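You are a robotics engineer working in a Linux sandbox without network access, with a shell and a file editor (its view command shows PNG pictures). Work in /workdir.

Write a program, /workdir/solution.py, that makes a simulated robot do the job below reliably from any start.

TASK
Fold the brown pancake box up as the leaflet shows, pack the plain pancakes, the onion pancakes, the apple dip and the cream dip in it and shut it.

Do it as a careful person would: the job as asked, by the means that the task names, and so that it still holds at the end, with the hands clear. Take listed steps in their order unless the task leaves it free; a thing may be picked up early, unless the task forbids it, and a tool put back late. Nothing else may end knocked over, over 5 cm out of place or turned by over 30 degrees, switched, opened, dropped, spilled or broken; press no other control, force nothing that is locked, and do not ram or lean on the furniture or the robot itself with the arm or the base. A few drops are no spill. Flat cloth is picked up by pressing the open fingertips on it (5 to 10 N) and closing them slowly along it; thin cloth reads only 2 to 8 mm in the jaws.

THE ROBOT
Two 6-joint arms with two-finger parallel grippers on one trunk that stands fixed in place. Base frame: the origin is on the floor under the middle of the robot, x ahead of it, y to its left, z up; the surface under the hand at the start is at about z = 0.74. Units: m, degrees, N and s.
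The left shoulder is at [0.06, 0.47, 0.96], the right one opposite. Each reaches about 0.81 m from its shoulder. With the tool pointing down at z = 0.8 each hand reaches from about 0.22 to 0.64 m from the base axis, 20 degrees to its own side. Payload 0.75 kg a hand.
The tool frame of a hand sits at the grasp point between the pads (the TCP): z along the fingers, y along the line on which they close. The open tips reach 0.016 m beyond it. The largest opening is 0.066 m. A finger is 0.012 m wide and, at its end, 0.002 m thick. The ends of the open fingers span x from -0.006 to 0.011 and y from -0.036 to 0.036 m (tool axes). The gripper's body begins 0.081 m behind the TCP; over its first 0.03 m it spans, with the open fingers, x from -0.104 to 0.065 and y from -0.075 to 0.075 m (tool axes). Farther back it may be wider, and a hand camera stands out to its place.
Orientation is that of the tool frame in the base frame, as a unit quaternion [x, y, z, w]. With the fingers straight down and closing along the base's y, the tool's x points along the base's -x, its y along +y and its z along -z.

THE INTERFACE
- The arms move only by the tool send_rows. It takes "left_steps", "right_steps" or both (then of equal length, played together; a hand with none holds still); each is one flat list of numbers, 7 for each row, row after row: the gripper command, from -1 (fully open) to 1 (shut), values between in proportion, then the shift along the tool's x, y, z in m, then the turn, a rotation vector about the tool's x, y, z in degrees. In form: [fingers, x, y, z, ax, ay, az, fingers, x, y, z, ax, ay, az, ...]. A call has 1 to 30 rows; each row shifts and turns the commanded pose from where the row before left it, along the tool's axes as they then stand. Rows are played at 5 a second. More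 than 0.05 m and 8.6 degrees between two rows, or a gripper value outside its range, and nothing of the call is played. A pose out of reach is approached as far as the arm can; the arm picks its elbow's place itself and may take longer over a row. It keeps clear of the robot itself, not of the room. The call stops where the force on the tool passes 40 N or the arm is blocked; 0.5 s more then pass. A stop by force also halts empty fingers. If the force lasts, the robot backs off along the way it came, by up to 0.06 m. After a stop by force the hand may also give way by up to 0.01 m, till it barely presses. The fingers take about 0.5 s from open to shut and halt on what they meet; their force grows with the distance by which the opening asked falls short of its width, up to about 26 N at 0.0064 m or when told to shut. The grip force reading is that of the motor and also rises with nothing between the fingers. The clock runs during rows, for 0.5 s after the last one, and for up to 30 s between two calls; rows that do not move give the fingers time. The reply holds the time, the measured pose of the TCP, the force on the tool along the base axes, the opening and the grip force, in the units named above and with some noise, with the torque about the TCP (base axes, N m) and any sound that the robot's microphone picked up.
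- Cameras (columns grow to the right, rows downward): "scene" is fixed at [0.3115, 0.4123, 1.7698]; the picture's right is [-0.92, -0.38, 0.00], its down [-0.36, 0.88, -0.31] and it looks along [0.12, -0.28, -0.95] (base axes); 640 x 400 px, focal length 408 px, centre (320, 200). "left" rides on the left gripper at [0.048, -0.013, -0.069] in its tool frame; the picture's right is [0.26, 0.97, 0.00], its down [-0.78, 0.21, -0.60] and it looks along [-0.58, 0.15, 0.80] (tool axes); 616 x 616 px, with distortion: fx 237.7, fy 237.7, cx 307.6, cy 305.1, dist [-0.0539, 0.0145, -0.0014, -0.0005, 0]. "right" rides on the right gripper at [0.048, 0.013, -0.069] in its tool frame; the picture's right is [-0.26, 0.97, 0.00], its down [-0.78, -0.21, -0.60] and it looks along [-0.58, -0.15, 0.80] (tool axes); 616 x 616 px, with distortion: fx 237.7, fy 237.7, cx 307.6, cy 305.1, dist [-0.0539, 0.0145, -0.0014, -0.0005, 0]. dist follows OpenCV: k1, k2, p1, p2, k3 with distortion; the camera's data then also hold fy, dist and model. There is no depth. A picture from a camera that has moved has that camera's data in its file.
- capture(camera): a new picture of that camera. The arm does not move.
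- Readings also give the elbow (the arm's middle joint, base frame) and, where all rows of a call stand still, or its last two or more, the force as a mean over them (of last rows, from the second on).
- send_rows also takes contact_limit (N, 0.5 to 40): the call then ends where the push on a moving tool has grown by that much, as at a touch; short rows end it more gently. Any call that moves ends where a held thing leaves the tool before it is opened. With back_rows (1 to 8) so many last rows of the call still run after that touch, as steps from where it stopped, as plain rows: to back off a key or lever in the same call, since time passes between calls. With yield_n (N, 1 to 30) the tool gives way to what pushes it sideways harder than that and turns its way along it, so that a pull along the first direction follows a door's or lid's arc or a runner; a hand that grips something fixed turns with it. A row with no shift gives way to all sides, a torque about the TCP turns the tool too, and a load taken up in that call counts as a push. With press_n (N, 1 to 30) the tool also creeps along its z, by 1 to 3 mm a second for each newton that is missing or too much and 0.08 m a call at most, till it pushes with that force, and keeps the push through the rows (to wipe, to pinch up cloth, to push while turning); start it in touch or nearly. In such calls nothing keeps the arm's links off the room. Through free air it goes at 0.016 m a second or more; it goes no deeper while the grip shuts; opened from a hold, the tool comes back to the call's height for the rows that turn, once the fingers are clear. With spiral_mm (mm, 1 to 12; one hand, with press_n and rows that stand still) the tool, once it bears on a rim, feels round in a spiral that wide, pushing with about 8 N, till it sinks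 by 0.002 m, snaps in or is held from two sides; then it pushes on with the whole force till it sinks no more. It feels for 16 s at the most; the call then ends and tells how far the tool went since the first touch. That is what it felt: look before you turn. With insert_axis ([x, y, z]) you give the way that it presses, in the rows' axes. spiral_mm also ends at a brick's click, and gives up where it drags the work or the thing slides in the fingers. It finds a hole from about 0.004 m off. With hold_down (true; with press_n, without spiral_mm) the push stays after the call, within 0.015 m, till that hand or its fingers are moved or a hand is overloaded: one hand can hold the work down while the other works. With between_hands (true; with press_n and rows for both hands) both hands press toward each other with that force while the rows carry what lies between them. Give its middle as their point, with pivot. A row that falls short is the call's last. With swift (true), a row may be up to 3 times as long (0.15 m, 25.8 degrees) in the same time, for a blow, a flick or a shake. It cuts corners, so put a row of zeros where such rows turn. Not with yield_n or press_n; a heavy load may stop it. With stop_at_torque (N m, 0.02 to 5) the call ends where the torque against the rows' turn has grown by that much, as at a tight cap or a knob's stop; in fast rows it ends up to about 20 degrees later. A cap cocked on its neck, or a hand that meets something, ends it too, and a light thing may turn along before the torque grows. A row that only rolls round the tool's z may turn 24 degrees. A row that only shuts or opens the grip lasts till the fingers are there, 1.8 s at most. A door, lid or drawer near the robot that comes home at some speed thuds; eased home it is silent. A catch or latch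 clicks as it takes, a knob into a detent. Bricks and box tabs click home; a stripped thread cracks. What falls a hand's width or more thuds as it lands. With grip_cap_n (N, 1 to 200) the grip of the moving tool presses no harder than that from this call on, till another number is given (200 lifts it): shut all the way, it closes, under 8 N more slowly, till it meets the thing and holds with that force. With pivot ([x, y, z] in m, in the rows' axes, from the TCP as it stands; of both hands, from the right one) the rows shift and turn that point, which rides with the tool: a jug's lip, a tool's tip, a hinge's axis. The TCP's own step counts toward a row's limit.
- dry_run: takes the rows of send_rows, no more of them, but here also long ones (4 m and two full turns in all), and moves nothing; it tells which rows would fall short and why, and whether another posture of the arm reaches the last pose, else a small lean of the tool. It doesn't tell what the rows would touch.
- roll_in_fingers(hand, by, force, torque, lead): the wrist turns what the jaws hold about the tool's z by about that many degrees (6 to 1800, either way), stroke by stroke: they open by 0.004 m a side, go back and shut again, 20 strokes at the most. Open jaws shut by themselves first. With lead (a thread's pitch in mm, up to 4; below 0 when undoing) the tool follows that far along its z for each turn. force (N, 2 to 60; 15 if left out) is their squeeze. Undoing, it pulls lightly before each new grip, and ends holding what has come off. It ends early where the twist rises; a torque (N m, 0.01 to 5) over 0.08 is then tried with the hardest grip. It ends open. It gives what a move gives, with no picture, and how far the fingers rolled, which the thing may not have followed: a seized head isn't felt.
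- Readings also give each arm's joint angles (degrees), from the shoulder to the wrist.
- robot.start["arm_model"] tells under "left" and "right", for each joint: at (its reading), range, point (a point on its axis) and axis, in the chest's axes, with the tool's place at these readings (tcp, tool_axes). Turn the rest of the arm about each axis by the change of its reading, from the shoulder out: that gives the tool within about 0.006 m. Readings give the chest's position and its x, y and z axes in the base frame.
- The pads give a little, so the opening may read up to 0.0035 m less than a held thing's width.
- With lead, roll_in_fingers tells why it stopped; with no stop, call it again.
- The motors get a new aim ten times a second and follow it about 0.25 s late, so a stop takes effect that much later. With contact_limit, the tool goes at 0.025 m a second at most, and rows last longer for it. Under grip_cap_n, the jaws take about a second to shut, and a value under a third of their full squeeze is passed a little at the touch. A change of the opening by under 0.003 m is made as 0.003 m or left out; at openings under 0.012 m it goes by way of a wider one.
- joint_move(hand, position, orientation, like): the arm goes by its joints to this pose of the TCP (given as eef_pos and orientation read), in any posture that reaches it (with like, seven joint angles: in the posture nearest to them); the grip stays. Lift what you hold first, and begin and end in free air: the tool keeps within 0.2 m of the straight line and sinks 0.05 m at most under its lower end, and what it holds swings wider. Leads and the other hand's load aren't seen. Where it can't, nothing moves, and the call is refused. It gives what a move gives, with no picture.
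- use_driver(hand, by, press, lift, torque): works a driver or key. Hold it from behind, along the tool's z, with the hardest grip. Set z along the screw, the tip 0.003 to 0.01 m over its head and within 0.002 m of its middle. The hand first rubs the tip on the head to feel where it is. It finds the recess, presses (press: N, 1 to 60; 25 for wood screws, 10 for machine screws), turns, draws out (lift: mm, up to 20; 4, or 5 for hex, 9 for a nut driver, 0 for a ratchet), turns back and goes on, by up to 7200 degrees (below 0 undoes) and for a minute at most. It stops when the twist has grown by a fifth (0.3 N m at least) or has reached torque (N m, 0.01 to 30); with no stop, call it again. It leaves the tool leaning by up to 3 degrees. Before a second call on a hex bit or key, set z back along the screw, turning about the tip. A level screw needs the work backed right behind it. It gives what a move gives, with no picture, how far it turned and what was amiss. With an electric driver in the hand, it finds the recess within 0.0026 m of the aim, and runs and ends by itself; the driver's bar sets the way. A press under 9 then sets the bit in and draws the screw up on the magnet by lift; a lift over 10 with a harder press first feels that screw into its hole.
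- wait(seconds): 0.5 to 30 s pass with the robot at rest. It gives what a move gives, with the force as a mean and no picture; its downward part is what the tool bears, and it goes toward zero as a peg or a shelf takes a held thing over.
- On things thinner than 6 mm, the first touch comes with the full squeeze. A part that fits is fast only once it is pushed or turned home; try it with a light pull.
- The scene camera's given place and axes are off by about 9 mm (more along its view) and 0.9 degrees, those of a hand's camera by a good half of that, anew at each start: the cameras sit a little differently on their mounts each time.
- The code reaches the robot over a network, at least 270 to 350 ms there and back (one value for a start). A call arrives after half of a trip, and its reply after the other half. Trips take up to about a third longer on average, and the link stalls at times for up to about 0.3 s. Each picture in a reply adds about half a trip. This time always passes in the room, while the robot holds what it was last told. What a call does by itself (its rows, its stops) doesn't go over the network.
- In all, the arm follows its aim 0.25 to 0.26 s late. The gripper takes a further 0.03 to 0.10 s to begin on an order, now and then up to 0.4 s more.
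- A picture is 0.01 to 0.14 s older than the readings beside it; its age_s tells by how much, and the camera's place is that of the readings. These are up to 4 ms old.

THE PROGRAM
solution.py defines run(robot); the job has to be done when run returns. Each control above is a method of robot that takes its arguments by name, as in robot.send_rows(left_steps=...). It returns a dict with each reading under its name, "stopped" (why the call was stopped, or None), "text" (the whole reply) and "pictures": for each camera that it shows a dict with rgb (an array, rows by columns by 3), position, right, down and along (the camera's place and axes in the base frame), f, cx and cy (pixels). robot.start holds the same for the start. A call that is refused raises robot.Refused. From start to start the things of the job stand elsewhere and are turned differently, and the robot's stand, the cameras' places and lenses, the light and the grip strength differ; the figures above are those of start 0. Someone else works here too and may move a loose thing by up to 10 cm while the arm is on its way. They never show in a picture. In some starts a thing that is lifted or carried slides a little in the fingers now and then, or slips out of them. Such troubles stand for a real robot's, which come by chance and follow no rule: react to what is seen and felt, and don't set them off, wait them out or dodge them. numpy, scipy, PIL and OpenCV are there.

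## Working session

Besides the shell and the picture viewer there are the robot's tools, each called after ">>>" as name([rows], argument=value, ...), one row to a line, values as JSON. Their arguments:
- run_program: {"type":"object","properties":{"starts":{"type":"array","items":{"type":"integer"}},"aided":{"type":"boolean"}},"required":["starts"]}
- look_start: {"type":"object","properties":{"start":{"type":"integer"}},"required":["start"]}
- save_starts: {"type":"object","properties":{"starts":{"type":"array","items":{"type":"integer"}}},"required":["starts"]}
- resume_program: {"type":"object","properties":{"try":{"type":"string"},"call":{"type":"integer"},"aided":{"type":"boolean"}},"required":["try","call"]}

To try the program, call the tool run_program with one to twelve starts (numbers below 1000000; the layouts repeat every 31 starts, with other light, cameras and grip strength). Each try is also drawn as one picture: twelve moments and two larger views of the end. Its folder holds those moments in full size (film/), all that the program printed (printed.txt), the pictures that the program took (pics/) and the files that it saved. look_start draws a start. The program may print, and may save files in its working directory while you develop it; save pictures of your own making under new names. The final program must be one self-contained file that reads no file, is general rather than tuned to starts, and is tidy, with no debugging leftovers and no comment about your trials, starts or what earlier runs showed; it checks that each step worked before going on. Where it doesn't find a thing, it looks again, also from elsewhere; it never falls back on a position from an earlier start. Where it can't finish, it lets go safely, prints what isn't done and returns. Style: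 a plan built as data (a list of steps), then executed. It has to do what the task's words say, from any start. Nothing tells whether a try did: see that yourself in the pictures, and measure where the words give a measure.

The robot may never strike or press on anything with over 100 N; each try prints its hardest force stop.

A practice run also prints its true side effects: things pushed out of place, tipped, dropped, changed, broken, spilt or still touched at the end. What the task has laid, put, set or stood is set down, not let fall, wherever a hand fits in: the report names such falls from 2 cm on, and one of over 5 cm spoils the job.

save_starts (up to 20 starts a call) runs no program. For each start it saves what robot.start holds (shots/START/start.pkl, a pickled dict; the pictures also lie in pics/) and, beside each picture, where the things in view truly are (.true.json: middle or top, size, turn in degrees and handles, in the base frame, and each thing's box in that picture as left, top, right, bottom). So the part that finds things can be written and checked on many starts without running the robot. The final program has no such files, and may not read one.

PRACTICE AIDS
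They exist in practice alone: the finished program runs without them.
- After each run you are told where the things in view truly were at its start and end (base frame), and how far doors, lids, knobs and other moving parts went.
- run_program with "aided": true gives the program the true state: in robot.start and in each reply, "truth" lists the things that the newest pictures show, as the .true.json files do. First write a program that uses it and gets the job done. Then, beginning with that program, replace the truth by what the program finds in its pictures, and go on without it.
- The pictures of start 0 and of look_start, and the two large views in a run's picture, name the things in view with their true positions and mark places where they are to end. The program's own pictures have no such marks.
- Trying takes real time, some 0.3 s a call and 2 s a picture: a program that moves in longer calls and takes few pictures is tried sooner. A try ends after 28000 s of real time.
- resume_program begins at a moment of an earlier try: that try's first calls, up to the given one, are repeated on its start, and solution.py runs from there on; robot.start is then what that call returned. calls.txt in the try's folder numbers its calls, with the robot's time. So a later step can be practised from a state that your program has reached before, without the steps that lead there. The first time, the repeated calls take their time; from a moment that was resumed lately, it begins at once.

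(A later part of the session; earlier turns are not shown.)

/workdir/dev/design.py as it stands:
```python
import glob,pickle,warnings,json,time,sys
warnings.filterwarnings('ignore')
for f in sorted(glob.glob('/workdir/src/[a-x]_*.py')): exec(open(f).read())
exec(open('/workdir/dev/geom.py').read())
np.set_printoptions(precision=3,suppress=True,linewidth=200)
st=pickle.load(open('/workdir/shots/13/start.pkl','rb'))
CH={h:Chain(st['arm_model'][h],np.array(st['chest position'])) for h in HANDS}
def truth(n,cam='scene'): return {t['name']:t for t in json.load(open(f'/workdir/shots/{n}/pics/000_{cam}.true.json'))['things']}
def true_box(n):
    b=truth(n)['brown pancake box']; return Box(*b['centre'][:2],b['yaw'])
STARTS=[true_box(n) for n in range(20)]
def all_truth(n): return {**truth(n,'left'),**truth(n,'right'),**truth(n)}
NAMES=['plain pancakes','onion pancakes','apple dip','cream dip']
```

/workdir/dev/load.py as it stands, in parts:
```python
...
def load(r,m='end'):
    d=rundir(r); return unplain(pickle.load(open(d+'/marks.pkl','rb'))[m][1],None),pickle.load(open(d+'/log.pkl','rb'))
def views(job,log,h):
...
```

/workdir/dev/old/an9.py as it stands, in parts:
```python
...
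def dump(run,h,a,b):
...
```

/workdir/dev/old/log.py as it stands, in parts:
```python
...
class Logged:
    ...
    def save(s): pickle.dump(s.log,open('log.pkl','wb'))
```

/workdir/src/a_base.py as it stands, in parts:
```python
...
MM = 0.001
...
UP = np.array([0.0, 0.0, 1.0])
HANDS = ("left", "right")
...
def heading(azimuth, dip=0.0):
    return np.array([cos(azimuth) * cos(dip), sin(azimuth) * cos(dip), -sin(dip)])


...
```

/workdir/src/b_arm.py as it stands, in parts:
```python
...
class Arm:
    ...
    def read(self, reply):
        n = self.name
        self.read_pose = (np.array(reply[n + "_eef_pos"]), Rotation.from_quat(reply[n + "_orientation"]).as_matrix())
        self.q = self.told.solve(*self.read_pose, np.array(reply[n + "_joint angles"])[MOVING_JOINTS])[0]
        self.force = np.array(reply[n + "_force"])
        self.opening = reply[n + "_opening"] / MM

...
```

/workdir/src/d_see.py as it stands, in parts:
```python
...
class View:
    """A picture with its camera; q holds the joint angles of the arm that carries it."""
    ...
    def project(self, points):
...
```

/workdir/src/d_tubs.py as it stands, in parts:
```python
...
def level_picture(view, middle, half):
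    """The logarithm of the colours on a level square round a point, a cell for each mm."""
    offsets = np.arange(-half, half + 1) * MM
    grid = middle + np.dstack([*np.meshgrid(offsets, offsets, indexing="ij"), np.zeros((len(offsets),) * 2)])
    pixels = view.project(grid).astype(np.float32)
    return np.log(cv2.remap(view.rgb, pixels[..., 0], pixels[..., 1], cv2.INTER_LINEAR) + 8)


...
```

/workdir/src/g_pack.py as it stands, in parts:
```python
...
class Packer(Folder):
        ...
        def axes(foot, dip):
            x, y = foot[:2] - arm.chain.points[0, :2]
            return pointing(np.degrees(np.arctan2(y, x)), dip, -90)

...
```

>>> resume_program(try="052_start13", call=486, aided=true)

```text
start 13: the program ran to its end; ended at 1230 s after 12 calls; force stops 0; side effects: cake box right roll is still touched; picture: runs/053_start13/film.png
truly, at the start (base frame, m): brown pancake box middle [0.341, 0.166, 0.741], turned -86.0 degrees; plain pancakes middle [0.478, -0.209, 0.757], turned 86.0 degrees; brown pancake box inside top [0.345, 0.166, 0.743], turned -86.0 degrees; onion pancakes middle [0.578, -0.133, 0.757], turned 86.0 degrees; apple dip middle [0.483, -0.127, 0.757], turned 86.0 degrees; cream dip middle [0.573, -0.215, 0.757], turned 86.0 degrees; brown pancake box right front ear middle [0.251, 0.028, 0.741], turned to -0.0 degrees (shut 90.0, open 0.0); brown pancake box front wall middle [0.241, 0.159, 0.741], turned to 0.0 degrees (shut 90.0, open 0.0); brown pancake box right outer wall middle [0.35, 0.031, 0.741], turned to 0.0 degrees (shut 90.0, open 0.0); brown pancake box right wall top middle [0.352, -0.004, 0.741], turned to 0.0 degrees (shut 90.0, open 0.0); small red tray middle [0.528,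 -0.171, 0.746], turned 86.0 degrees; brown pancake box right inner wall middle [0.355, -0.038, 0.741], turned to 0.0 degrees (shut 90.0, open 0.0); brown pancake box right back ear middle [0.449, 0.042, 0.741], turned to 0.0 degrees (shut 90.0, open 0.0); brown pancake box back wall middle [0.441, 0.172, 0.741], turned to -0.0 degrees (shut 90.0, open 0.0); brown pancake box left front ear middle [0.233, 0.29, 0.741], turned to -0.0 degrees (shut 90.0, open 0.0); brown pancake box left outer wall middle [0.332, 0.3, 0.741], turned to 0.0 degrees (shut 90.0, open 0.0)
truly, at the end (base frame, m): brown pancake box right wall top middle [0.429, 0.1, 0.804], turned to 94.9 degrees (shut 90.0, open 0.0); brown pancake box right lid wing middle [0.428, 0.108, 0.779], turned to 89.7 degrees (shut 90.0, open 0.0); brown pancake box right outer wall middle [0.43, 0.096, 0.773], turned to 89.8 degrees (shut 90.0, open 0.0); brown pancake box right inner wall middle [0.429, 0.103, 0.773], turned to 85.5 degrees (shut 90.0, open 0.0); brown pancake box right front ear middle [0.391, 0.098, 0.772], turned to 89.6 degrees (shut 90.0, open 0.0); brown pancake box lid middle [0.425, 0.2, 0.802], turned to 90.8 degrees (shut 90.0, open 0.0); brown pancake box front wall middle [0.355, 0.196, 0.773], turned to 89.2 degrees (shut 90.0, open 0.0); brown pancake box tuck flap middle [0.358, 0.196, 0.772], turned to 88.8 degrees (shut 90.0, open 0.0); brown pancake box left wall top middle [0.42, 0.3, 0.804], turned to 94.8 degrees (shut 90.0, open 0.0); brown pancake box left front ear middle [0.381, 0.298, 0.772], turned to 89.6 degrees (shut 90.0, open 0.0); brown pancake box left lid wing middle [0.419, 0.292, 0.779], turned to 89.0 degrees (shut 90.0, open 0.0); brown pancake box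 back wall middle [0.493, 0.203, 0.773], turned to 91.2 degrees (shut 90.0, open 0.0); brown pancake box left inner wall middle [0.42, 0.296, 0.773], turned to 84.5 degrees (shut 90.0, open 0.0); brown pancake box left outer wall middle [0.419, 0.303, 0.773], turned to 89.6 degrees (shut 90.0, open 0.0); small red tray middle [0.528, -0.171, 0.746], turned 86.0 degrees; pancake box leaflet middle [0.816, 0.114, 0.873], turned -100.0 degrees
truly, parts that move: brown pancake box right front ear turns from 90 (shut) to 0 (open) degrees: -0 at the start, -0 to 89.6 on the way, 89.6 at the end; brown pancake box front wall turns from 90 (shut) to 0 (open) degrees: 0 at the start, 0 to 89.7 on the way, 89.2 at the end; brown pancake box right outer wall turns from 90 (shut) to 0 (open) degrees: 0 at the start, 0 to 89.8 on the way, 89.8 at the end; brown pancake box right wall top turns from 90 (shut) to 0 (open) degrees: 0 at the start, 0 to 94.9 on the way, 94.9 at the end; brown pancake box right inner wall turns from 90 (shut) to 0 (open) degrees: 0 at the start, 0 to 86.2 on the way, 85.5 at the end; brown pancake box right back ear turns from 90 (shut) to 0 (open) degrees: 0 at the start, 0 to 89.6 on the way, 89.6 at the end; brown pancake box back wall turns from 90 (shut) to 0 (open) degrees: -0 at the start, -0 to 91.2 on the way, 91.2 at the end; brown pancake box left front ear turns from 90 (shut) to 0 (open) degrees: -0 at the start, -0 to 89.6 on the way, 89.6 at the end
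#488 astride l(-19,-7,132) e(1.4,-3.8,-0.6) F(7,9,-1) op56.6 | d(6,2,-1) bw~91 llw=88 l=48 rlw=90 tf=77
#489 astride l(-18,-14,126) e(1.9,-5.9,-1.1) F(7,6,-2) op49.0 | d(6,2,-1) bw~91 llw=88 l=53 rlw=90 tf=90
#490 astride l(-17,-19,119) e(2.7,-7.2,-2.4) F(8,5,-1) op41.4 | d(6,2,-1) bw~91 llw=88 l=58 rlw=90 tf=104
#491 astride l(-18,-27,109) e(2.4,-7.5,-1.0) F(4,-1,5) op41.4 | d(6,2,-1) bw~91 llw=88 l=64 rlw=90 tf=103
#492 astride l(-18,-28,101) e(2.3,-4.7,1.1) F(-2,-6,7) op42.0 | d(6,2,-1) bw~91 llw=88 l=68 rlw=90 tf=102
#493 astride l(-18,-31,89) e(2.0,-3.9,-1.0) F(-5,-5,2) op41.7 | d(6,3,-1) bw~91 llw=89 l=75 rlw=90 tf=100
== astride #493 t=1221 d(6,3,-1) bw~91 llw=89 l=75 rlw=90 tf=100
#494 freed l(-22,-29,83) e(-2.1,-0.7,-0.9) F(-6,-4,4) op65.9 | d(6,3,-1) bw~91 llw=89 l=78 rlw=90 tf=99
#495 down l(-22,-32,67) e(-2.1,-1.7,-1.4) F(0,1,6) op65.7 | d(6,2,-1) bw~91 l=88 rlw=90 tf=92
#496 pushed l(-24,-33,61) e(-4.3,-2.6,-7.0) F(-2,-3,10) op65.9 | d(6,2,-1) bw~91 l=91 rlw=90 tf=89
#497 off l(-22,-36,118) e(-1.5,-1.6,0.4) F(0,1,-7) op65.7 | d(6,2,-1) bw~91 l=91 rlw=90 tf=89
== shut #498 t=1229 d(6,2,-1) llw=89 l=91 rlw=90 tf=89
== end #498 t=1229 d(6,2,-1) llw=89 l=91 rlw=90 tf=89
```

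View /workdir/runs/053_start13/film.png

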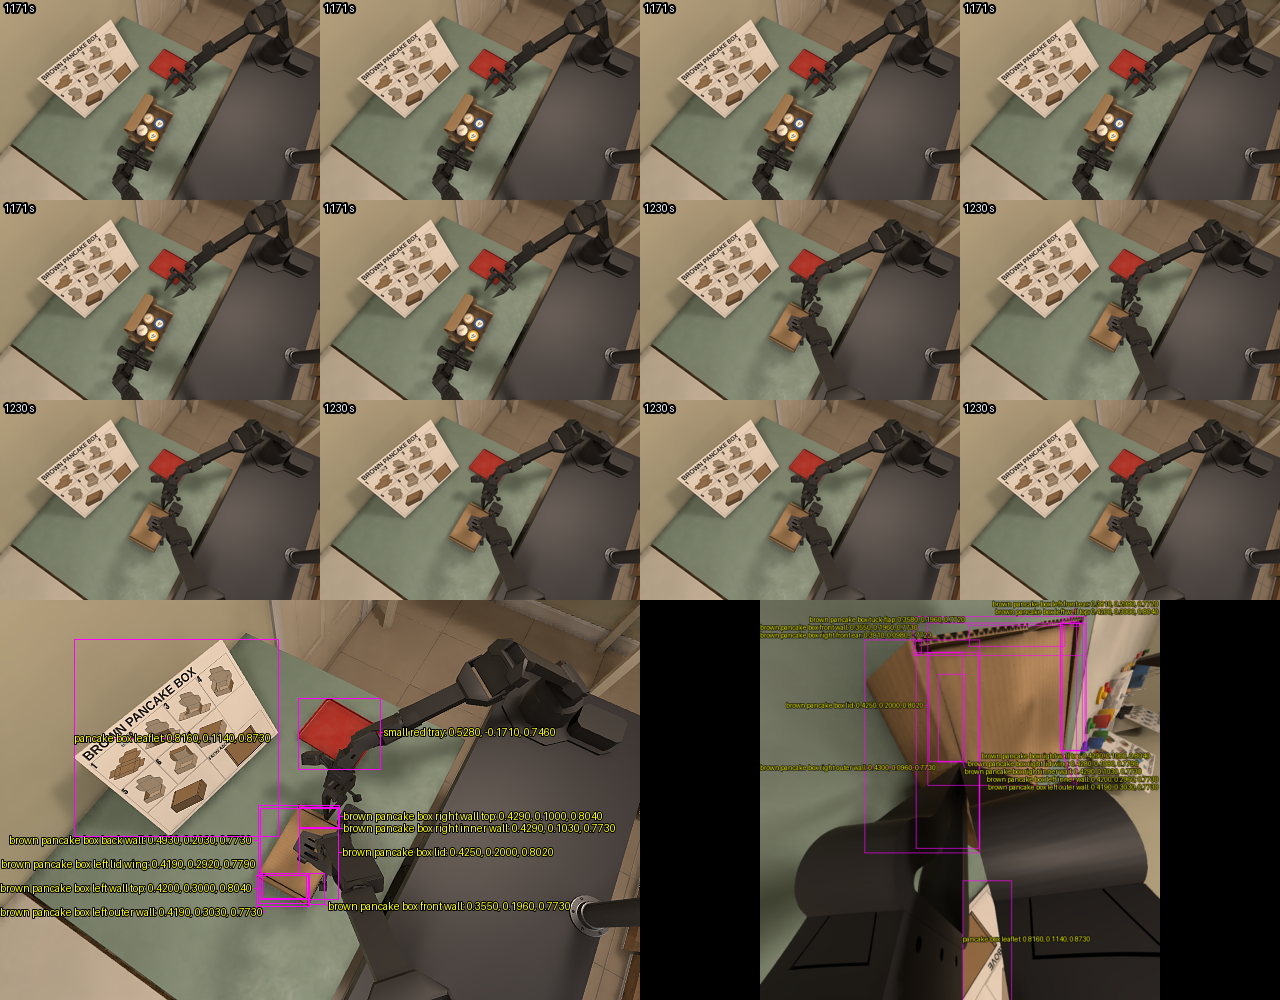

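```bash
cd /workdir
cat dev/t_tub.py dev/load.py dev/mont.py; ls runs/047_start13/pics | head -50; ls shots | head -30; ls shots/13 shots/13/pics
```

```text
exec(open('/workdir/dev/load.py').read())
from PIL import Image
from scipy.ndimage import maximum_filter
ims=[]
for n in range(20):
    s=pickle.load(open(f'/workdir/shots/{n}/start.pkl','rb')); v=View(s['pictures']['right']); T=all_truth(n)
    mid=np.array([0.44,-0.14,0.7705]); P=level_picture(v,mid,230); S=roundness(P)
    white=cv2.blur(P.min(2),(25,25)); S2=S*(white>white.max()-0.9)
    pk=np.argwhere((S2==maximum_filter(S2,41))&(S2>0.3)); pk=sorted(pk,key=lambda c:-S[tuple(c)])[:6]; txt=''
    im=np.clip(np.exp(P)*1.2,0,255).astype(np.uint8).copy()
    for c in pk:
        xy=mid[:2]+(c-230)*MM; k=min([k for k in NAMES if k in T],key=lambda k:np.linalg.norm(xy-T[k]['centre'][:2])); d=np.linalg.norm(xy-T[k]['centre'][:2])/MM
        lab=np.percentile(on_rings(P,c,[8,12,15]).reshape(-1,3),70,axis=0); ring=np.median(on_rings(P,c,[24.]).reshape(-1,3),0)
        txt+=f"\n   {k[:5] if d<45 else '-----'} {S[tuple(c)]:.2f} lab{(lab-lab[1]).round(2)} {lab[1]-white.max():.2f} ring{(ring-lab).round(2)}"; cv2.circle(im,tuple(map(int,c[::-1])),28,(0,255,0),1)
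    if n<7: print(n,txt)
    ims.append(cv2.resize(im,None,fx=.65,fy=.65))
Image.fromarray(np.vstack([np.hstack(ims[i:i+4]) for i in range(0,12,4)])).save('/tmp/tr.png')
exec(open('/workdir/dev/design.py').read())
STATE=None; exec(open('/workdir/dev/harness.py').read()); np.set_printoptions(precision=3)
def rundir(r): return glob.glob(f'/workdir/runs/{r}*')[0]
def load(r,m='end'):
    d=rundir(r); return unplain(pickle.load(open(d+'/marks.pkl','rb'))[m][1],None),pickle.load(open(d+'/log.pkl','rb'))
def views(job,log,h):
    out=[]; a=getattr(job,h)
    for i,(n,kw,r) in enumerate(log):
        if h+'_eef_pos' in r: a.read(r); last=r
        if n=='capture' and kw['camera']==h:
            class R_:
                def capture(camera): return r
            a.robot=R_; v=a.look(); v.raw=r['pictures'][h]['rgb']; v.opening=a.opening; v.truth=last.get('truth'); v.call=i; out.append(v)
    return out
import sys,cv2,numpy as np
# mont.py out cols scale files...
out,cols,sc=sys.argv[1],int(sys.argv[2]),float(sys.argv[3]); fs=sys.argv[4:]
ims=[]
for f in fs:
    im=cv2.imread(f); im=cv2.resize(im,None,fx=sc,fy=sc,interpolation=cv2.INTER_AREA if sc<1 else cv2.INTER_CUBIC)
    cv2.putText(im,f.split('/')[-1][:-4],(4,14),0,0.5,(0,255,255),1); ims.append(im)
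h=max(i.shape[0] for i in ims); w=max(i.shape[1] for i in ims); rows=-(-len(ims)//cols)
W=np.zeros((rows*h,cols*w,3),np.uint8)
for k,i in enumerate(ims): W[k//cols*h:k//cols*h+i.shape[0],k%cols*w:k%cols*w+i.shape[1]]=i
cv2.imwrite(out,W)
351_left.json
351_left.png
353_left.json
353_left.png
355_right.json
355_right.png
358_right.json
358_right.png
364_right.json
364_right.png
373_left.json
373_left.png
379_left.json
379_left.png
384_left.json
384_left.png
387_right.json
387_right.png
394_right.json
394_right.png
401_left.json
401_left.png
407_left.json
407_left.png
412_left.json
412_left.png
415_right.json
415_right.png
422_right.json
422_right.png
429_left.json
429_left.png
435_left.json
435_left.png
440_left.json
440_left.png
443_right.json
443_right.png
450_right.json
450_right.png
457_left.json
457_left.png
463_left.json
463_left.png
468_left.json
468_left.png
0
1
10
11
12
13
14
15
16
17
18
19
2
3
4
5
6
7
8
9
shots/13:
pics
start.pkl

shots/13/pics:
000_left.json
000_left.png
000_left.true.json
000_right.json
000_right.png
000_right.true.json
000_scene.json
000_scene.png
000_scene.true.json
```

```bash
cd /workdir && python3 dev/mont.py /tmp/m.png 4 0.6 runs/047_start13/pics/{355_right,358_right,364_right,373_left,379_left,384_left,387_right,401_left,443_right,457_left,463_left,468_left}.png && python3 - <<'E'
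import cv2,numpy as np
im=cv2.imread('/workdir/shots/13/pics/000_scene.png'); c=im[20:250,60:300]; cv2.imwrite('/tmp/l.png',cv2.resize(c,None,fx=4.5,fy=4.5,interpolation=cv2.INTER_CUBIC))
E
```

```text
(no output)
```

View /tmp/m.png

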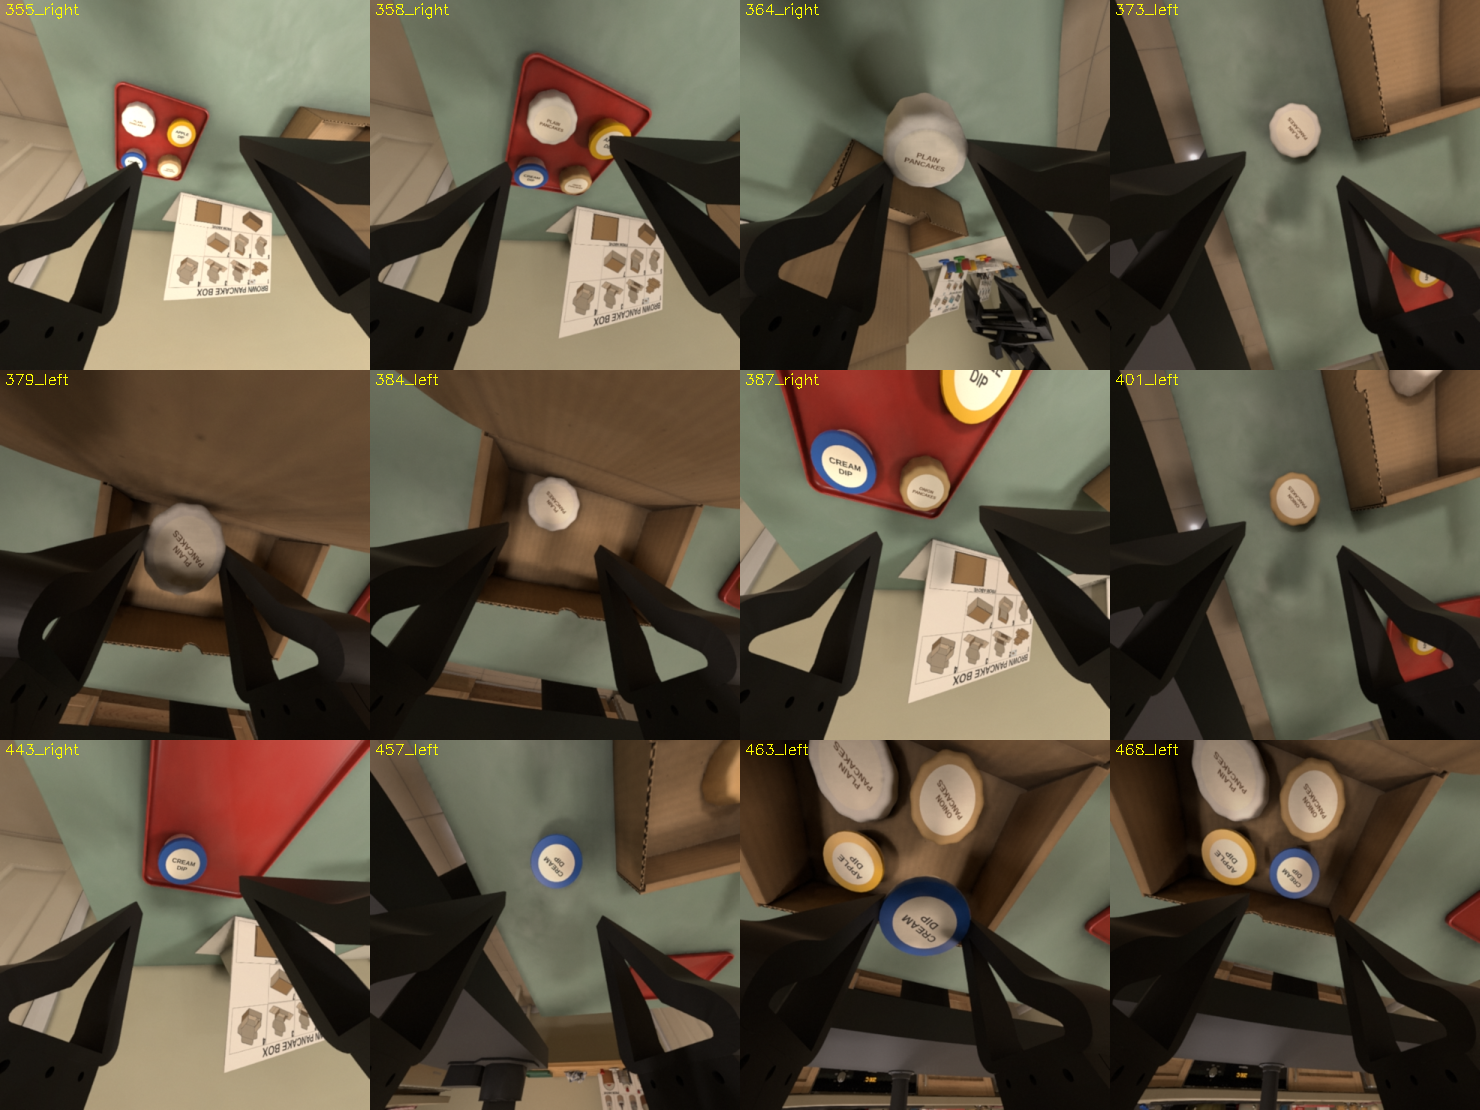

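View /tmp/l.png

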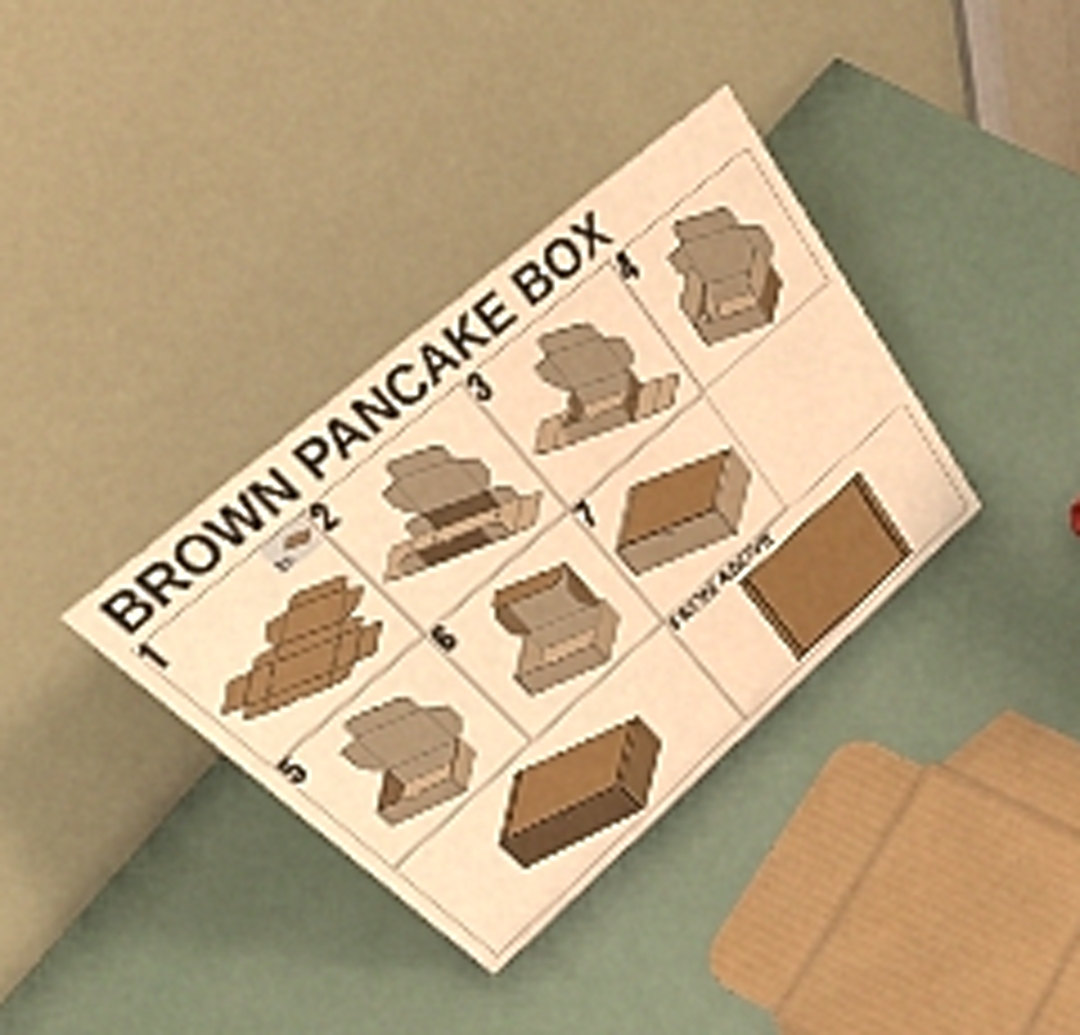

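```bash
cd /workdir && cat dev/design.py | head -40; cat > /tmp/t1.py <<'E'
exec(open('/workdir/dev/load.py').read())
from PIL import Image
j,log=load('047_start13')
ims=[]
for h in ('right','left'):
    for v in views(j,log,h):
        # truth of the next reply
        T={}
        for n,kw,r in log[:v.call+1]:
            for t in r.get('truth',[]): T[t['name']]=t
        last={t['name']:t for t in (log[v.call][2].get('truth') or v.truth or [])}
        for k in NAMES:
            if k in last and v.opening>60:
                c=np.array(last[k]['centre'])-[0.0062,-0.0046,0]; c[2]+=0.013
                px=v.project(c)
                if not (40<px[0]<576 and 40<px[1]<330): continue
                P=level_picture(v,c,50); im=cv2.resize(np.clip(np.exp(P),0,255).astype(np.uint8),None,fx=2.4,fy=2.4,interpolation=cv2.INTER_CUBIC)
                for r in (19,28): cv2.circle(im,(121,121),int(r*2.4),(0,255,0),1)
                o=(v.place-c)/MM; cv2.putText(im,f'{h[0]}{v.call} {o[0]:.0f},{o[1]:.0f},{o[2]:.0f}',(2,14),0,.5,(255,255,0),1); ims.append(im)
print(len(ims)); ims+= [ims[0]*0]*(-len(ims)%6)
Image.fromarray(np.vstack([np.hstack(ims[i:i+6]) for i in range(0,len(ims),6)])).save('/tmp/tr.png')
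E
python3 /tmp/t1.py
```

```text
import glob,pickle,warnings,json,time,sys
warnings.filterwarnings('ignore')
for f in sorted(glob.glob('/workdir/src/[a-x]_*.py')): exec(open(f).read())
exec(open('/workdir/dev/geom.py').read())
np.set_printoptions(precision=3,suppress=True,linewidth=200)
st=pickle.load(open('/workdir/shots/13/start.pkl','rb'))
CH={h:Chain(st['arm_model'][h],np.array(st['chest position'])) for h in HANDS}
def truth(n,cam='scene'): return {t['name']:t for t in json.load(open(f'/workdir/shots/{n}/pics/000_{cam}.true.json'))['things']}
def true_box(n):
    b=truth(n)['brown pancake box']; return Box(*b['centre'][:2],b['yaw'])
STARTS=[true_box(n) for n in range(20)]
def all_truth(n): return {**truth(n,'left'),**truth(n,'right'),**truth(n)}
NAMES=['plain pancakes','onion pancakes','apple dip','cream dip']
29
```

View /tmp/tr.png

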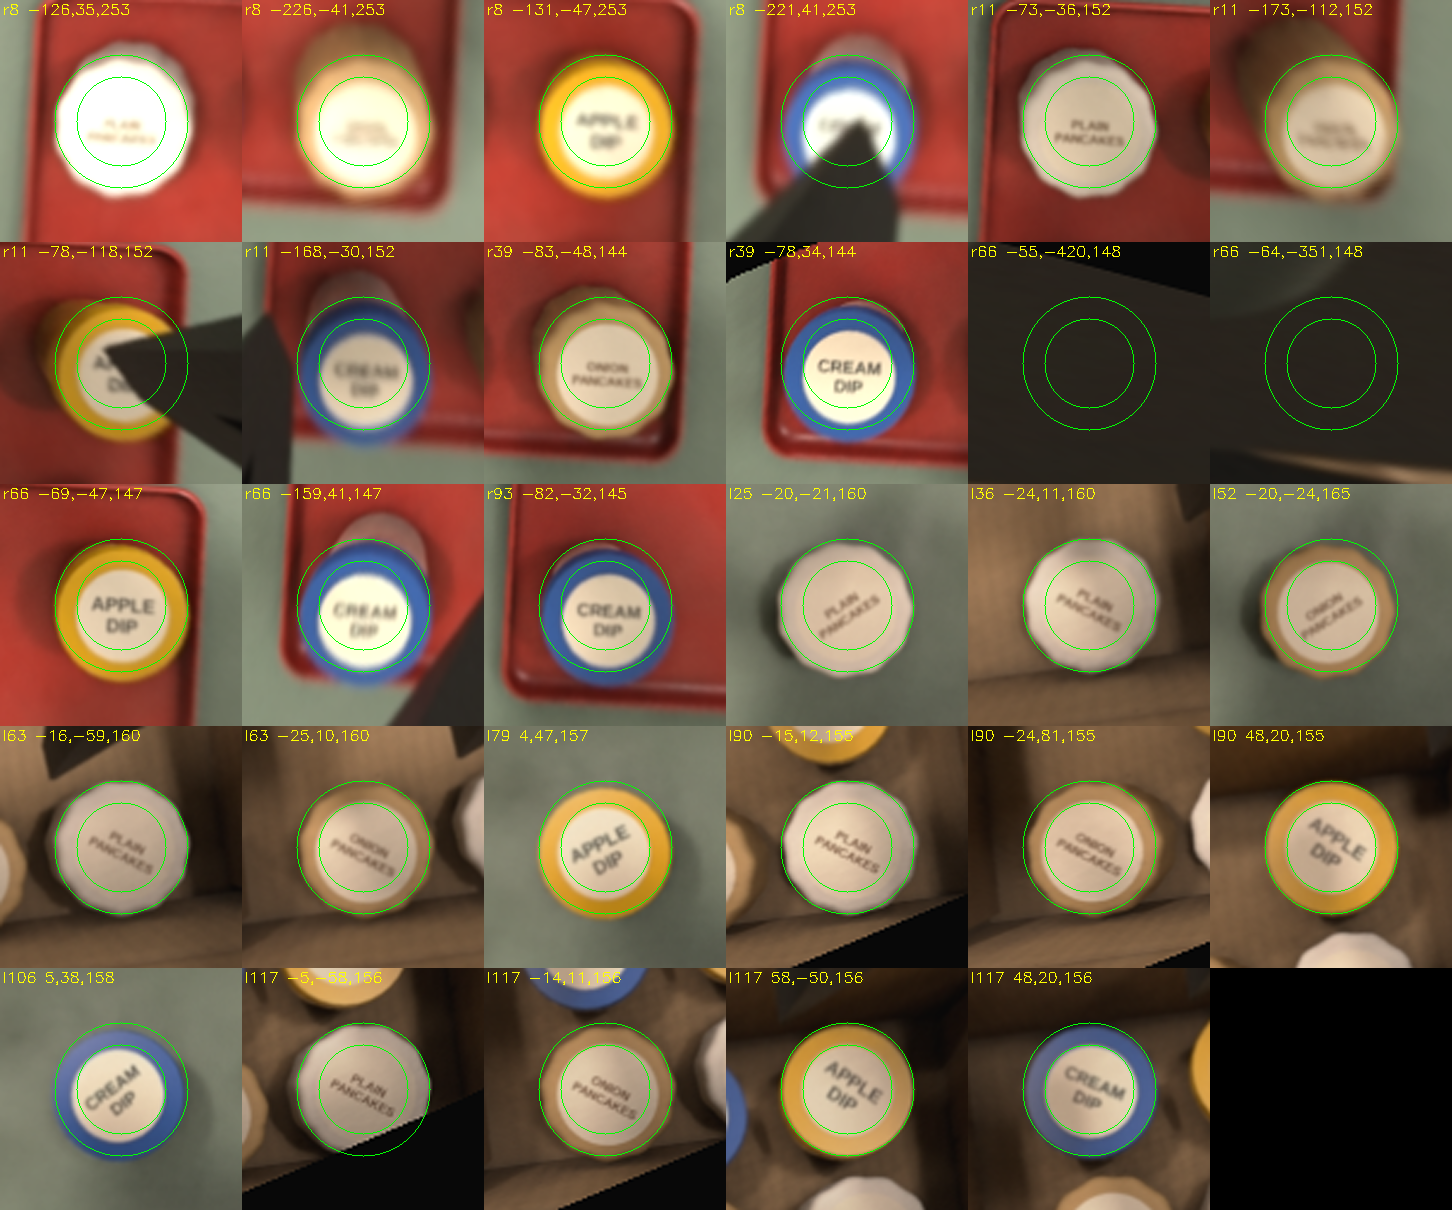

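```bash
cd /workdir && cat > src/d_tubs.py <<'E'


TUB_RADIUS, LABEL_RADIUS, TUB_HEIGHT = 27.8, 20.3, 26.5
RAYS = np.array([heading(azimuth)[:2] for azimuth in range(0, 360, 10)])
# How much bluer than its white label each thing's edge is, as a logarithm.
TINTS = {"plain pancakes": 0.0, "onion pancakes": -0.42, "apple dip": -1.25, "cream dip": 0.85}


def level_picture(view, middle, half):
    """The logarithm of the colours on a level square round a point, a cell for each mm."""
    offsets = np.arange(-half, half + 1) * MM
    grid = middle + np.dstack([*np.meshgrid(offsets, offsets, indexing="ij"), np.zeros((len(offsets),) * 2)])
    pixels = view.project(grid).astype(np.float32)
    return np.log(cv2.remap(view.rgb, pixels[..., 0], pixels[..., 1], cv2.INTER_LINEAR) + 8)


def on_rings(picture, cell, radii):
    """A picture's colours on circles round a cell."""
    cells = (cell + RAYS[:, None] * np.asarray(radii)[:, None]).astype(np.float32)
    return cv2.remap(picture, cells[..., 1], cells[..., 0], cv2.INTER_LINEAR).reshape(-1, 3)


def roundness(picture, radius):
    """For each cell, how plainly an edge runs round it at this distance, from 0 to 1."""
    rows, columns = np.gradient(cv2.GaussianBlur(picture, (0, 0), 1.0), axis=(0, 1))
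    score = 0
    for ray in RAYS:
        across = np.linalg.norm(rows * ray[0] + columns * ray[1], axis=2)
        along = np.linalg.norm(rows * ray[1] - columns * ray[0], axis=2)
        edge = np.maximum(across - along, 0) / (across + 0.05)
        score += cv2.warpAffine(edge, np.c_[np.eye(2), -radius * ray[::-1]], edge.shape)
    return score / len(RAYS)


def find_tubs(view, near, half):
    """The foot of each tub that stands within half mm of a point and as high as it, by name."""
    picture = level_picture(view, near + UP * TUB_HEIGHT * MM, half + 32)
    rim = roundness(picture, TUB_RADIUS)
    score = rim + 0.5 * roundness(picture, LABEL_RADIUS)
    peaks = np.argwhere((score == cv2.dilate(score, np.ones((41, 41), np.uint8))) & (rim > 0.15))
    found = []
    for cell in sorted(peaks, key=lambda cell: -score[tuple(cell)]):
        label = np.percentile(on_rings(picture, cell, [9, 12, 15]), 70, axis=0)
        edge = np.median(on_rings(picture, cell, [24]), 0) - label
        found.append((near + np.r_[cell - half - 32, 0] * MM, rim[tuple(cell)], score[tuple(cell)], label, edge))
    return found
E
cat > dev/t_tub.py <<'E'
exec(open('/workdir/dev/load.py').read())
rows=[]
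def test(tag,v,T,near,half,off=(0,0),tol=45):
    for foot,rim,sc,lab,edge in find_tubs(v,near,half):
        ks=[k for k in NAMES if k in T]
        k=min(ks,key=lambda k:np.linalg.norm(foot[:2]+off-T[k]['centre'][:2])) if ks else None
        d=(foot[:2]+off-T[k]['centre'][:2])/MM if ks else np.array([99,99])
        rows.append((tag,k if np.linalg.norm(d)<tol else '-',d,rim,sc,lab,edge))
for n in range(20):
    s=pickle.load(open(f'/workdir/shots/{n}/start.pkl','rb')); test(f's{n}',View(s['pictures']['right']),all_truth(n),np.array([0.45,-0.15,0.744]),200)
j,log=load('047_start13')
for h in HANDS:
    for v in views(j,log,h):
        T={t['name']:t for t in (log[v.call][2].get('truth') or v.truth or [])}
        c=v.place+v.axes[:,2]*0.1; test(f'{h[0]}{v.call}',v,T,np.array([c[0],c[1],0.743]),130,np.array([0.0062,-0.0046]),12)
pickle.dump(rows,open('/tmp/rows.pkl','wb'))
for k in NAMES+['-']:
    R=[r for r in rows if r[1]==k]; f=lambda g:np.percentile([g(r) for r in R],[0,5,50,95,100]).round(2)
    print(k,len(R),'rim',f(lambda r:r[3]),'sc',f(lambda r:r[4]),'\n  lum',f(lambda r:r[5].mean()),'r-g',f(lambda r:r[5][0]-r[5][1]),'b-g',f(lambda r:r[5][2]-r[5][1]),'\n  tint',f(lambda r:r[6][2]-r[6][0]),'eg',f(lambda r:r[6][1]))
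for r in sorted([r for r in rows if r[1]=='-'],key=lambda r:-r[4])[:14]: print(r[0],r[2].round(),round(r[3],2),round(r[4],2),r[5].round(1),r[6].round(2))
print([(r[0],r[1][:2],tuple(r[2].round().astype(int).tolist())) for r in rows if r[1]!='-' and r[0][0]!='s'])
E
time python3 dev/t_tub.py
```

```text
plain pancakes 43 rim [0.19 0.22 0.62 0.79 0.82] sc [0.26 0.31 0.72 0.88 0.9 ] 
  lum [3.55 3.91 5.21 5.47 5.57] r-g [0.   0.06 0.13 1.05 1.1 ] b-g [-0.29 -0.28 -0.2  -0.14 -0.01] 
  tint [-0.11 -0.05  0.04  0.2   0.45] eg [-0.53 -0.33 -0.05  0.03  0.37]
onion pancakes 40 rim [0.18 0.2  0.67 0.76 0.78] sc [0.26 0.28 1.02 1.11 1.13] 
  lum [3.52 3.93 5.23 5.52 5.54] r-g [-0.04  0.    0.14  1.07  1.1 ] b-g [-0.31 -0.29 -0.2  -0.15 -0.1 ] 
  tint [-0.48 -0.46 -0.35  0.09  0.42] eg [-0.43 -0.43 -0.33  0.01  0.28]
apple dip 39 rim [0.18 0.21 0.71 0.82 0.86] sc [0.23 0.3  1.1  1.22 1.24] 
  lum [4.   4.08 5.27 5.5  5.52] r-g [-0.04  0.    0.11  1.08  1.11] b-g [-0.34 -0.29 -0.2  -0.15 -0.14] 
  tint [-1.58 -1.57 -1.23 -0.01  0.16] eg [-2.69 -0.38 -0.3   0.02  0.22]
cream dip 51 rim [0.15 0.18 0.42 0.82 0.84] sc [0.25 0.28 0.66 1.23 1.26] 
  lum [3.67 3.84 4.97 5.51 5.54] r-g [-0.01  0.02  0.17  1.12  1.13] b-g [-0.3  -0.28 -0.2  -0.07  0.17] 
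  tint [-0.14  0.02  0.77  1.09  1.13] eg [-0.98 -0.95 -0.75  0.3   0.54]
- 942 rim [0.15 0.15 0.2  0.29 0.46] sc [0.16 0.19 0.26 0.38 0.53] 
  lum [2.08 3.17 4.47 5.   5.42] r-g [-0.09 -0.06  0.13  0.93  1.15] b-g [-0.92 -0.44 -0.23 -0.15  0.  ] 
  tint [-0.78 -0.12 -0.    0.12  0.86] eg [-4.72 -0.4  -0.03  0.09  0.67]
r99 [ 8. 11.] 0.37 0.53 [5.1 5.  4.9] [-0.42 -0.43 -0.32]
l58 [  5. -26.] 0.4 0.53 [5.1 5.  4.8] [-0.25 -0.29 -0.34]
r72 [27. 33.] 0.4 0.51 [5.  4.9 4.7] [-0.1  -0.11 -0.12]
r45 [20. 29.] 0.46 0.5 [5.  5.  4.8] [-0.13 -0.14 -0.14]
l58 [-24.  -0.] 0.35 0.47 [4.9 4.7 4.5] [-0.3  -0.34 -0.42]
l31 [-52. -46.] 0.37 0.47 [5.  4.7 4.4] [-0.54 -0.49 -0.39]
l112 [-35. -18.] 0.34 0.46 [5.2 5.1 4.9] [-0.23 -0.23 -0.24]
l36 [-6. 56.] 0.3 0.46 [4.1 3.7 3.1] [0.09 0.11 0.21]
l85 [-38. -16.] 0.35 0.45 [5.1 5.  4.9] [-0.22 -0.23 -0.24]
l31 [11. 60.] 0.29 0.45 [3.8 3.4 2.8] [0.49 0.67 0.86]
l31 [  2. -24.] 0.35 0.45 [5.2 5.  4.9] [-0.18 -0.19 -0.15]
l31 [-59.   6.] 0.34 0.44 [4.9 4.6 4.3] [-0.46 -0.47 -0.44]
r66 [ 9. 88.] 0.32 0.44 [5.1 4.1 3.9] [-0.15 -0.11 -0.12]
r17 [12. 15.] 0.34 0.44 [5.3 5.2 5.1] [-0.18 -0.16 -0.13]
[('l25', 'pl', (1, -1)), ('l36', 'pl', (0, 2)), ('l52', 'on', (2, -2)), ('l58', 'pl', (2, 2)), ('l63', 'on', (2, 1)), ('l63', 'pl', (1, 0)), ('l79', 'ap', (3, 0)), ('l85', 'on', (2, 3)), ('l85', 'pl', (1, 2)), ('l85', 'ap', (9, 8)), ('l90', 'ap', (0, 1)), ('l90', 'on', (1, 2)), ('l90', 'pl', (0, 2)), ('l106', 'cr', (3, 0)), ('l112', 'ap', (1, 0)), ('l112', 'on', (2, 1)), ('l112', 'pl', (-2, -4)), ('l117', 'cr', (1, 1)), ('l117', 'ap', (1, 0)), ('l117', 'on', (2, 1)), ('l117', 'pl', (0, 0)), ('r8', 'ap', (4, 1)), ('r8', 'pl', (3, 1)), ('r8', 'cr', (5, 1)), ('r8', 'on', (2, 1)), ('r11', 'cr', (7, 1)), ('r11', 'on', (5, 0)), ('r11', 'ap', (5, 2)), ('r11', 'pl',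 (4, 0)), ('r39', 'cr', (6, 1)), ('r39', 'on', (5, 1)), ('r39', 'ap', (4, 1)), ('r45', 'pl', (-9, -4)), ('r66', 'ap', (5, 1)), ('r66', 'cr', (7, 1)), ('r72', 'pl', (-9, -5)), ('r72', 'ap', (7, 10)), ('r93', 'cr', (6, 1)), ('r99', 'pl', (-9, -5))]
real	0m34.631s
user	0m28.790s
sys	0m5.079s
```

```bash
cd /workdir && python3 - <<'E'
import pickle,numpy as np
rows=pickle.load(open('/tmp/rows.pkl','rb'))
best={}
for r in rows:
    if r[1]!='-' and (r[:2] not in best or r[4]>best[r[:2]][4]): best[r[:2]]=r
for k in ['plain pancakes','onion pancakes','apple dip','cream dip']:
    R=[r for r in best.values() if r[1]==k]
    print(k,len(R),[(r[0],round(float(r[3]),2)) for r in R if r[3]<0.56])
    G=[r for r in R if r[3]>0.45]
    for nm,g in [('tint',lambda r:r[6][2]-r[6][0]),('eg',lambda r:r[6][1]),('lum',lambda r:r[5].mean()),('r-g',lambda r:r[5][0]-r[5][1]),('lab',lambda r:2*(r[4]-r[3]))]: print('  ',nm,np.percentile([g(r) for r in G],[0,5,50,95,100]).round(2))
print([(r[0],r[1],round(float(r[3]),2)) for r in rows if r[1]!='-' and best[r[:2]] is not r and r[3]>0.33])
E
```

```text
plain pancakes 32 [('s6', 0.51), ('s9', 0.46), ('l58', 0.53), ('l112', 0.44), ('r45', 0.34), ('r72', 0.49), ('r99', 0.47)]
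   tint [-0.08 -0.01  0.05  0.07  0.07]
   eg [-0.45 -0.33 -0.06 -0.02 -0.  ]
   lum [5.08 5.1  5.27 5.47 5.57]
   r-g [0.   0.05 0.12 0.17 0.18]
   lab [0.01 0.07 0.13 0.24 0.31]
onion pancakes 28 [('r8', 0.42)]
   tint [-0.47 -0.44 -0.37 -0.31 -0.29]
   eg [-0.43 -0.42 -0.35 -0.29 -0.25]
   lum [5.07 5.08 5.29 5.5  5.54]
   r-g [-0.    0.01  0.13  0.17  0.18]
   lab [0.41 0.49 0.67 0.75 0.77]
apple dip 29 [('l85', 0.28), ('r39', 0.41), ('r72', 0.36)]
   tint [-1.58 -1.58 -1.4  -0.81 -0.75]
   eg [-0.38 -0.34 -0.31 -0.27 -0.27]
   lum [5.05 5.16 5.3  5.5  5.5 ]
   r-g [0.01 0.01 0.1  0.17 0.18]
   lab [0.57 0.68 0.78 0.85 0.86]
cream dip 26 [('s16', 0.43), ('r8', 0.42)]
   tint [0.76 0.78 0.97 1.12 1.13]
   eg [-0.98 -0.95 -0.89 -0.79 -0.75]
   lum [4.97 5.1  5.36 5.51 5.53]
   r-g [-0.01  0.01  0.11  0.17  0.17]
   lab [0.77 0.77 0.82 0.85 0.86]
[]
```

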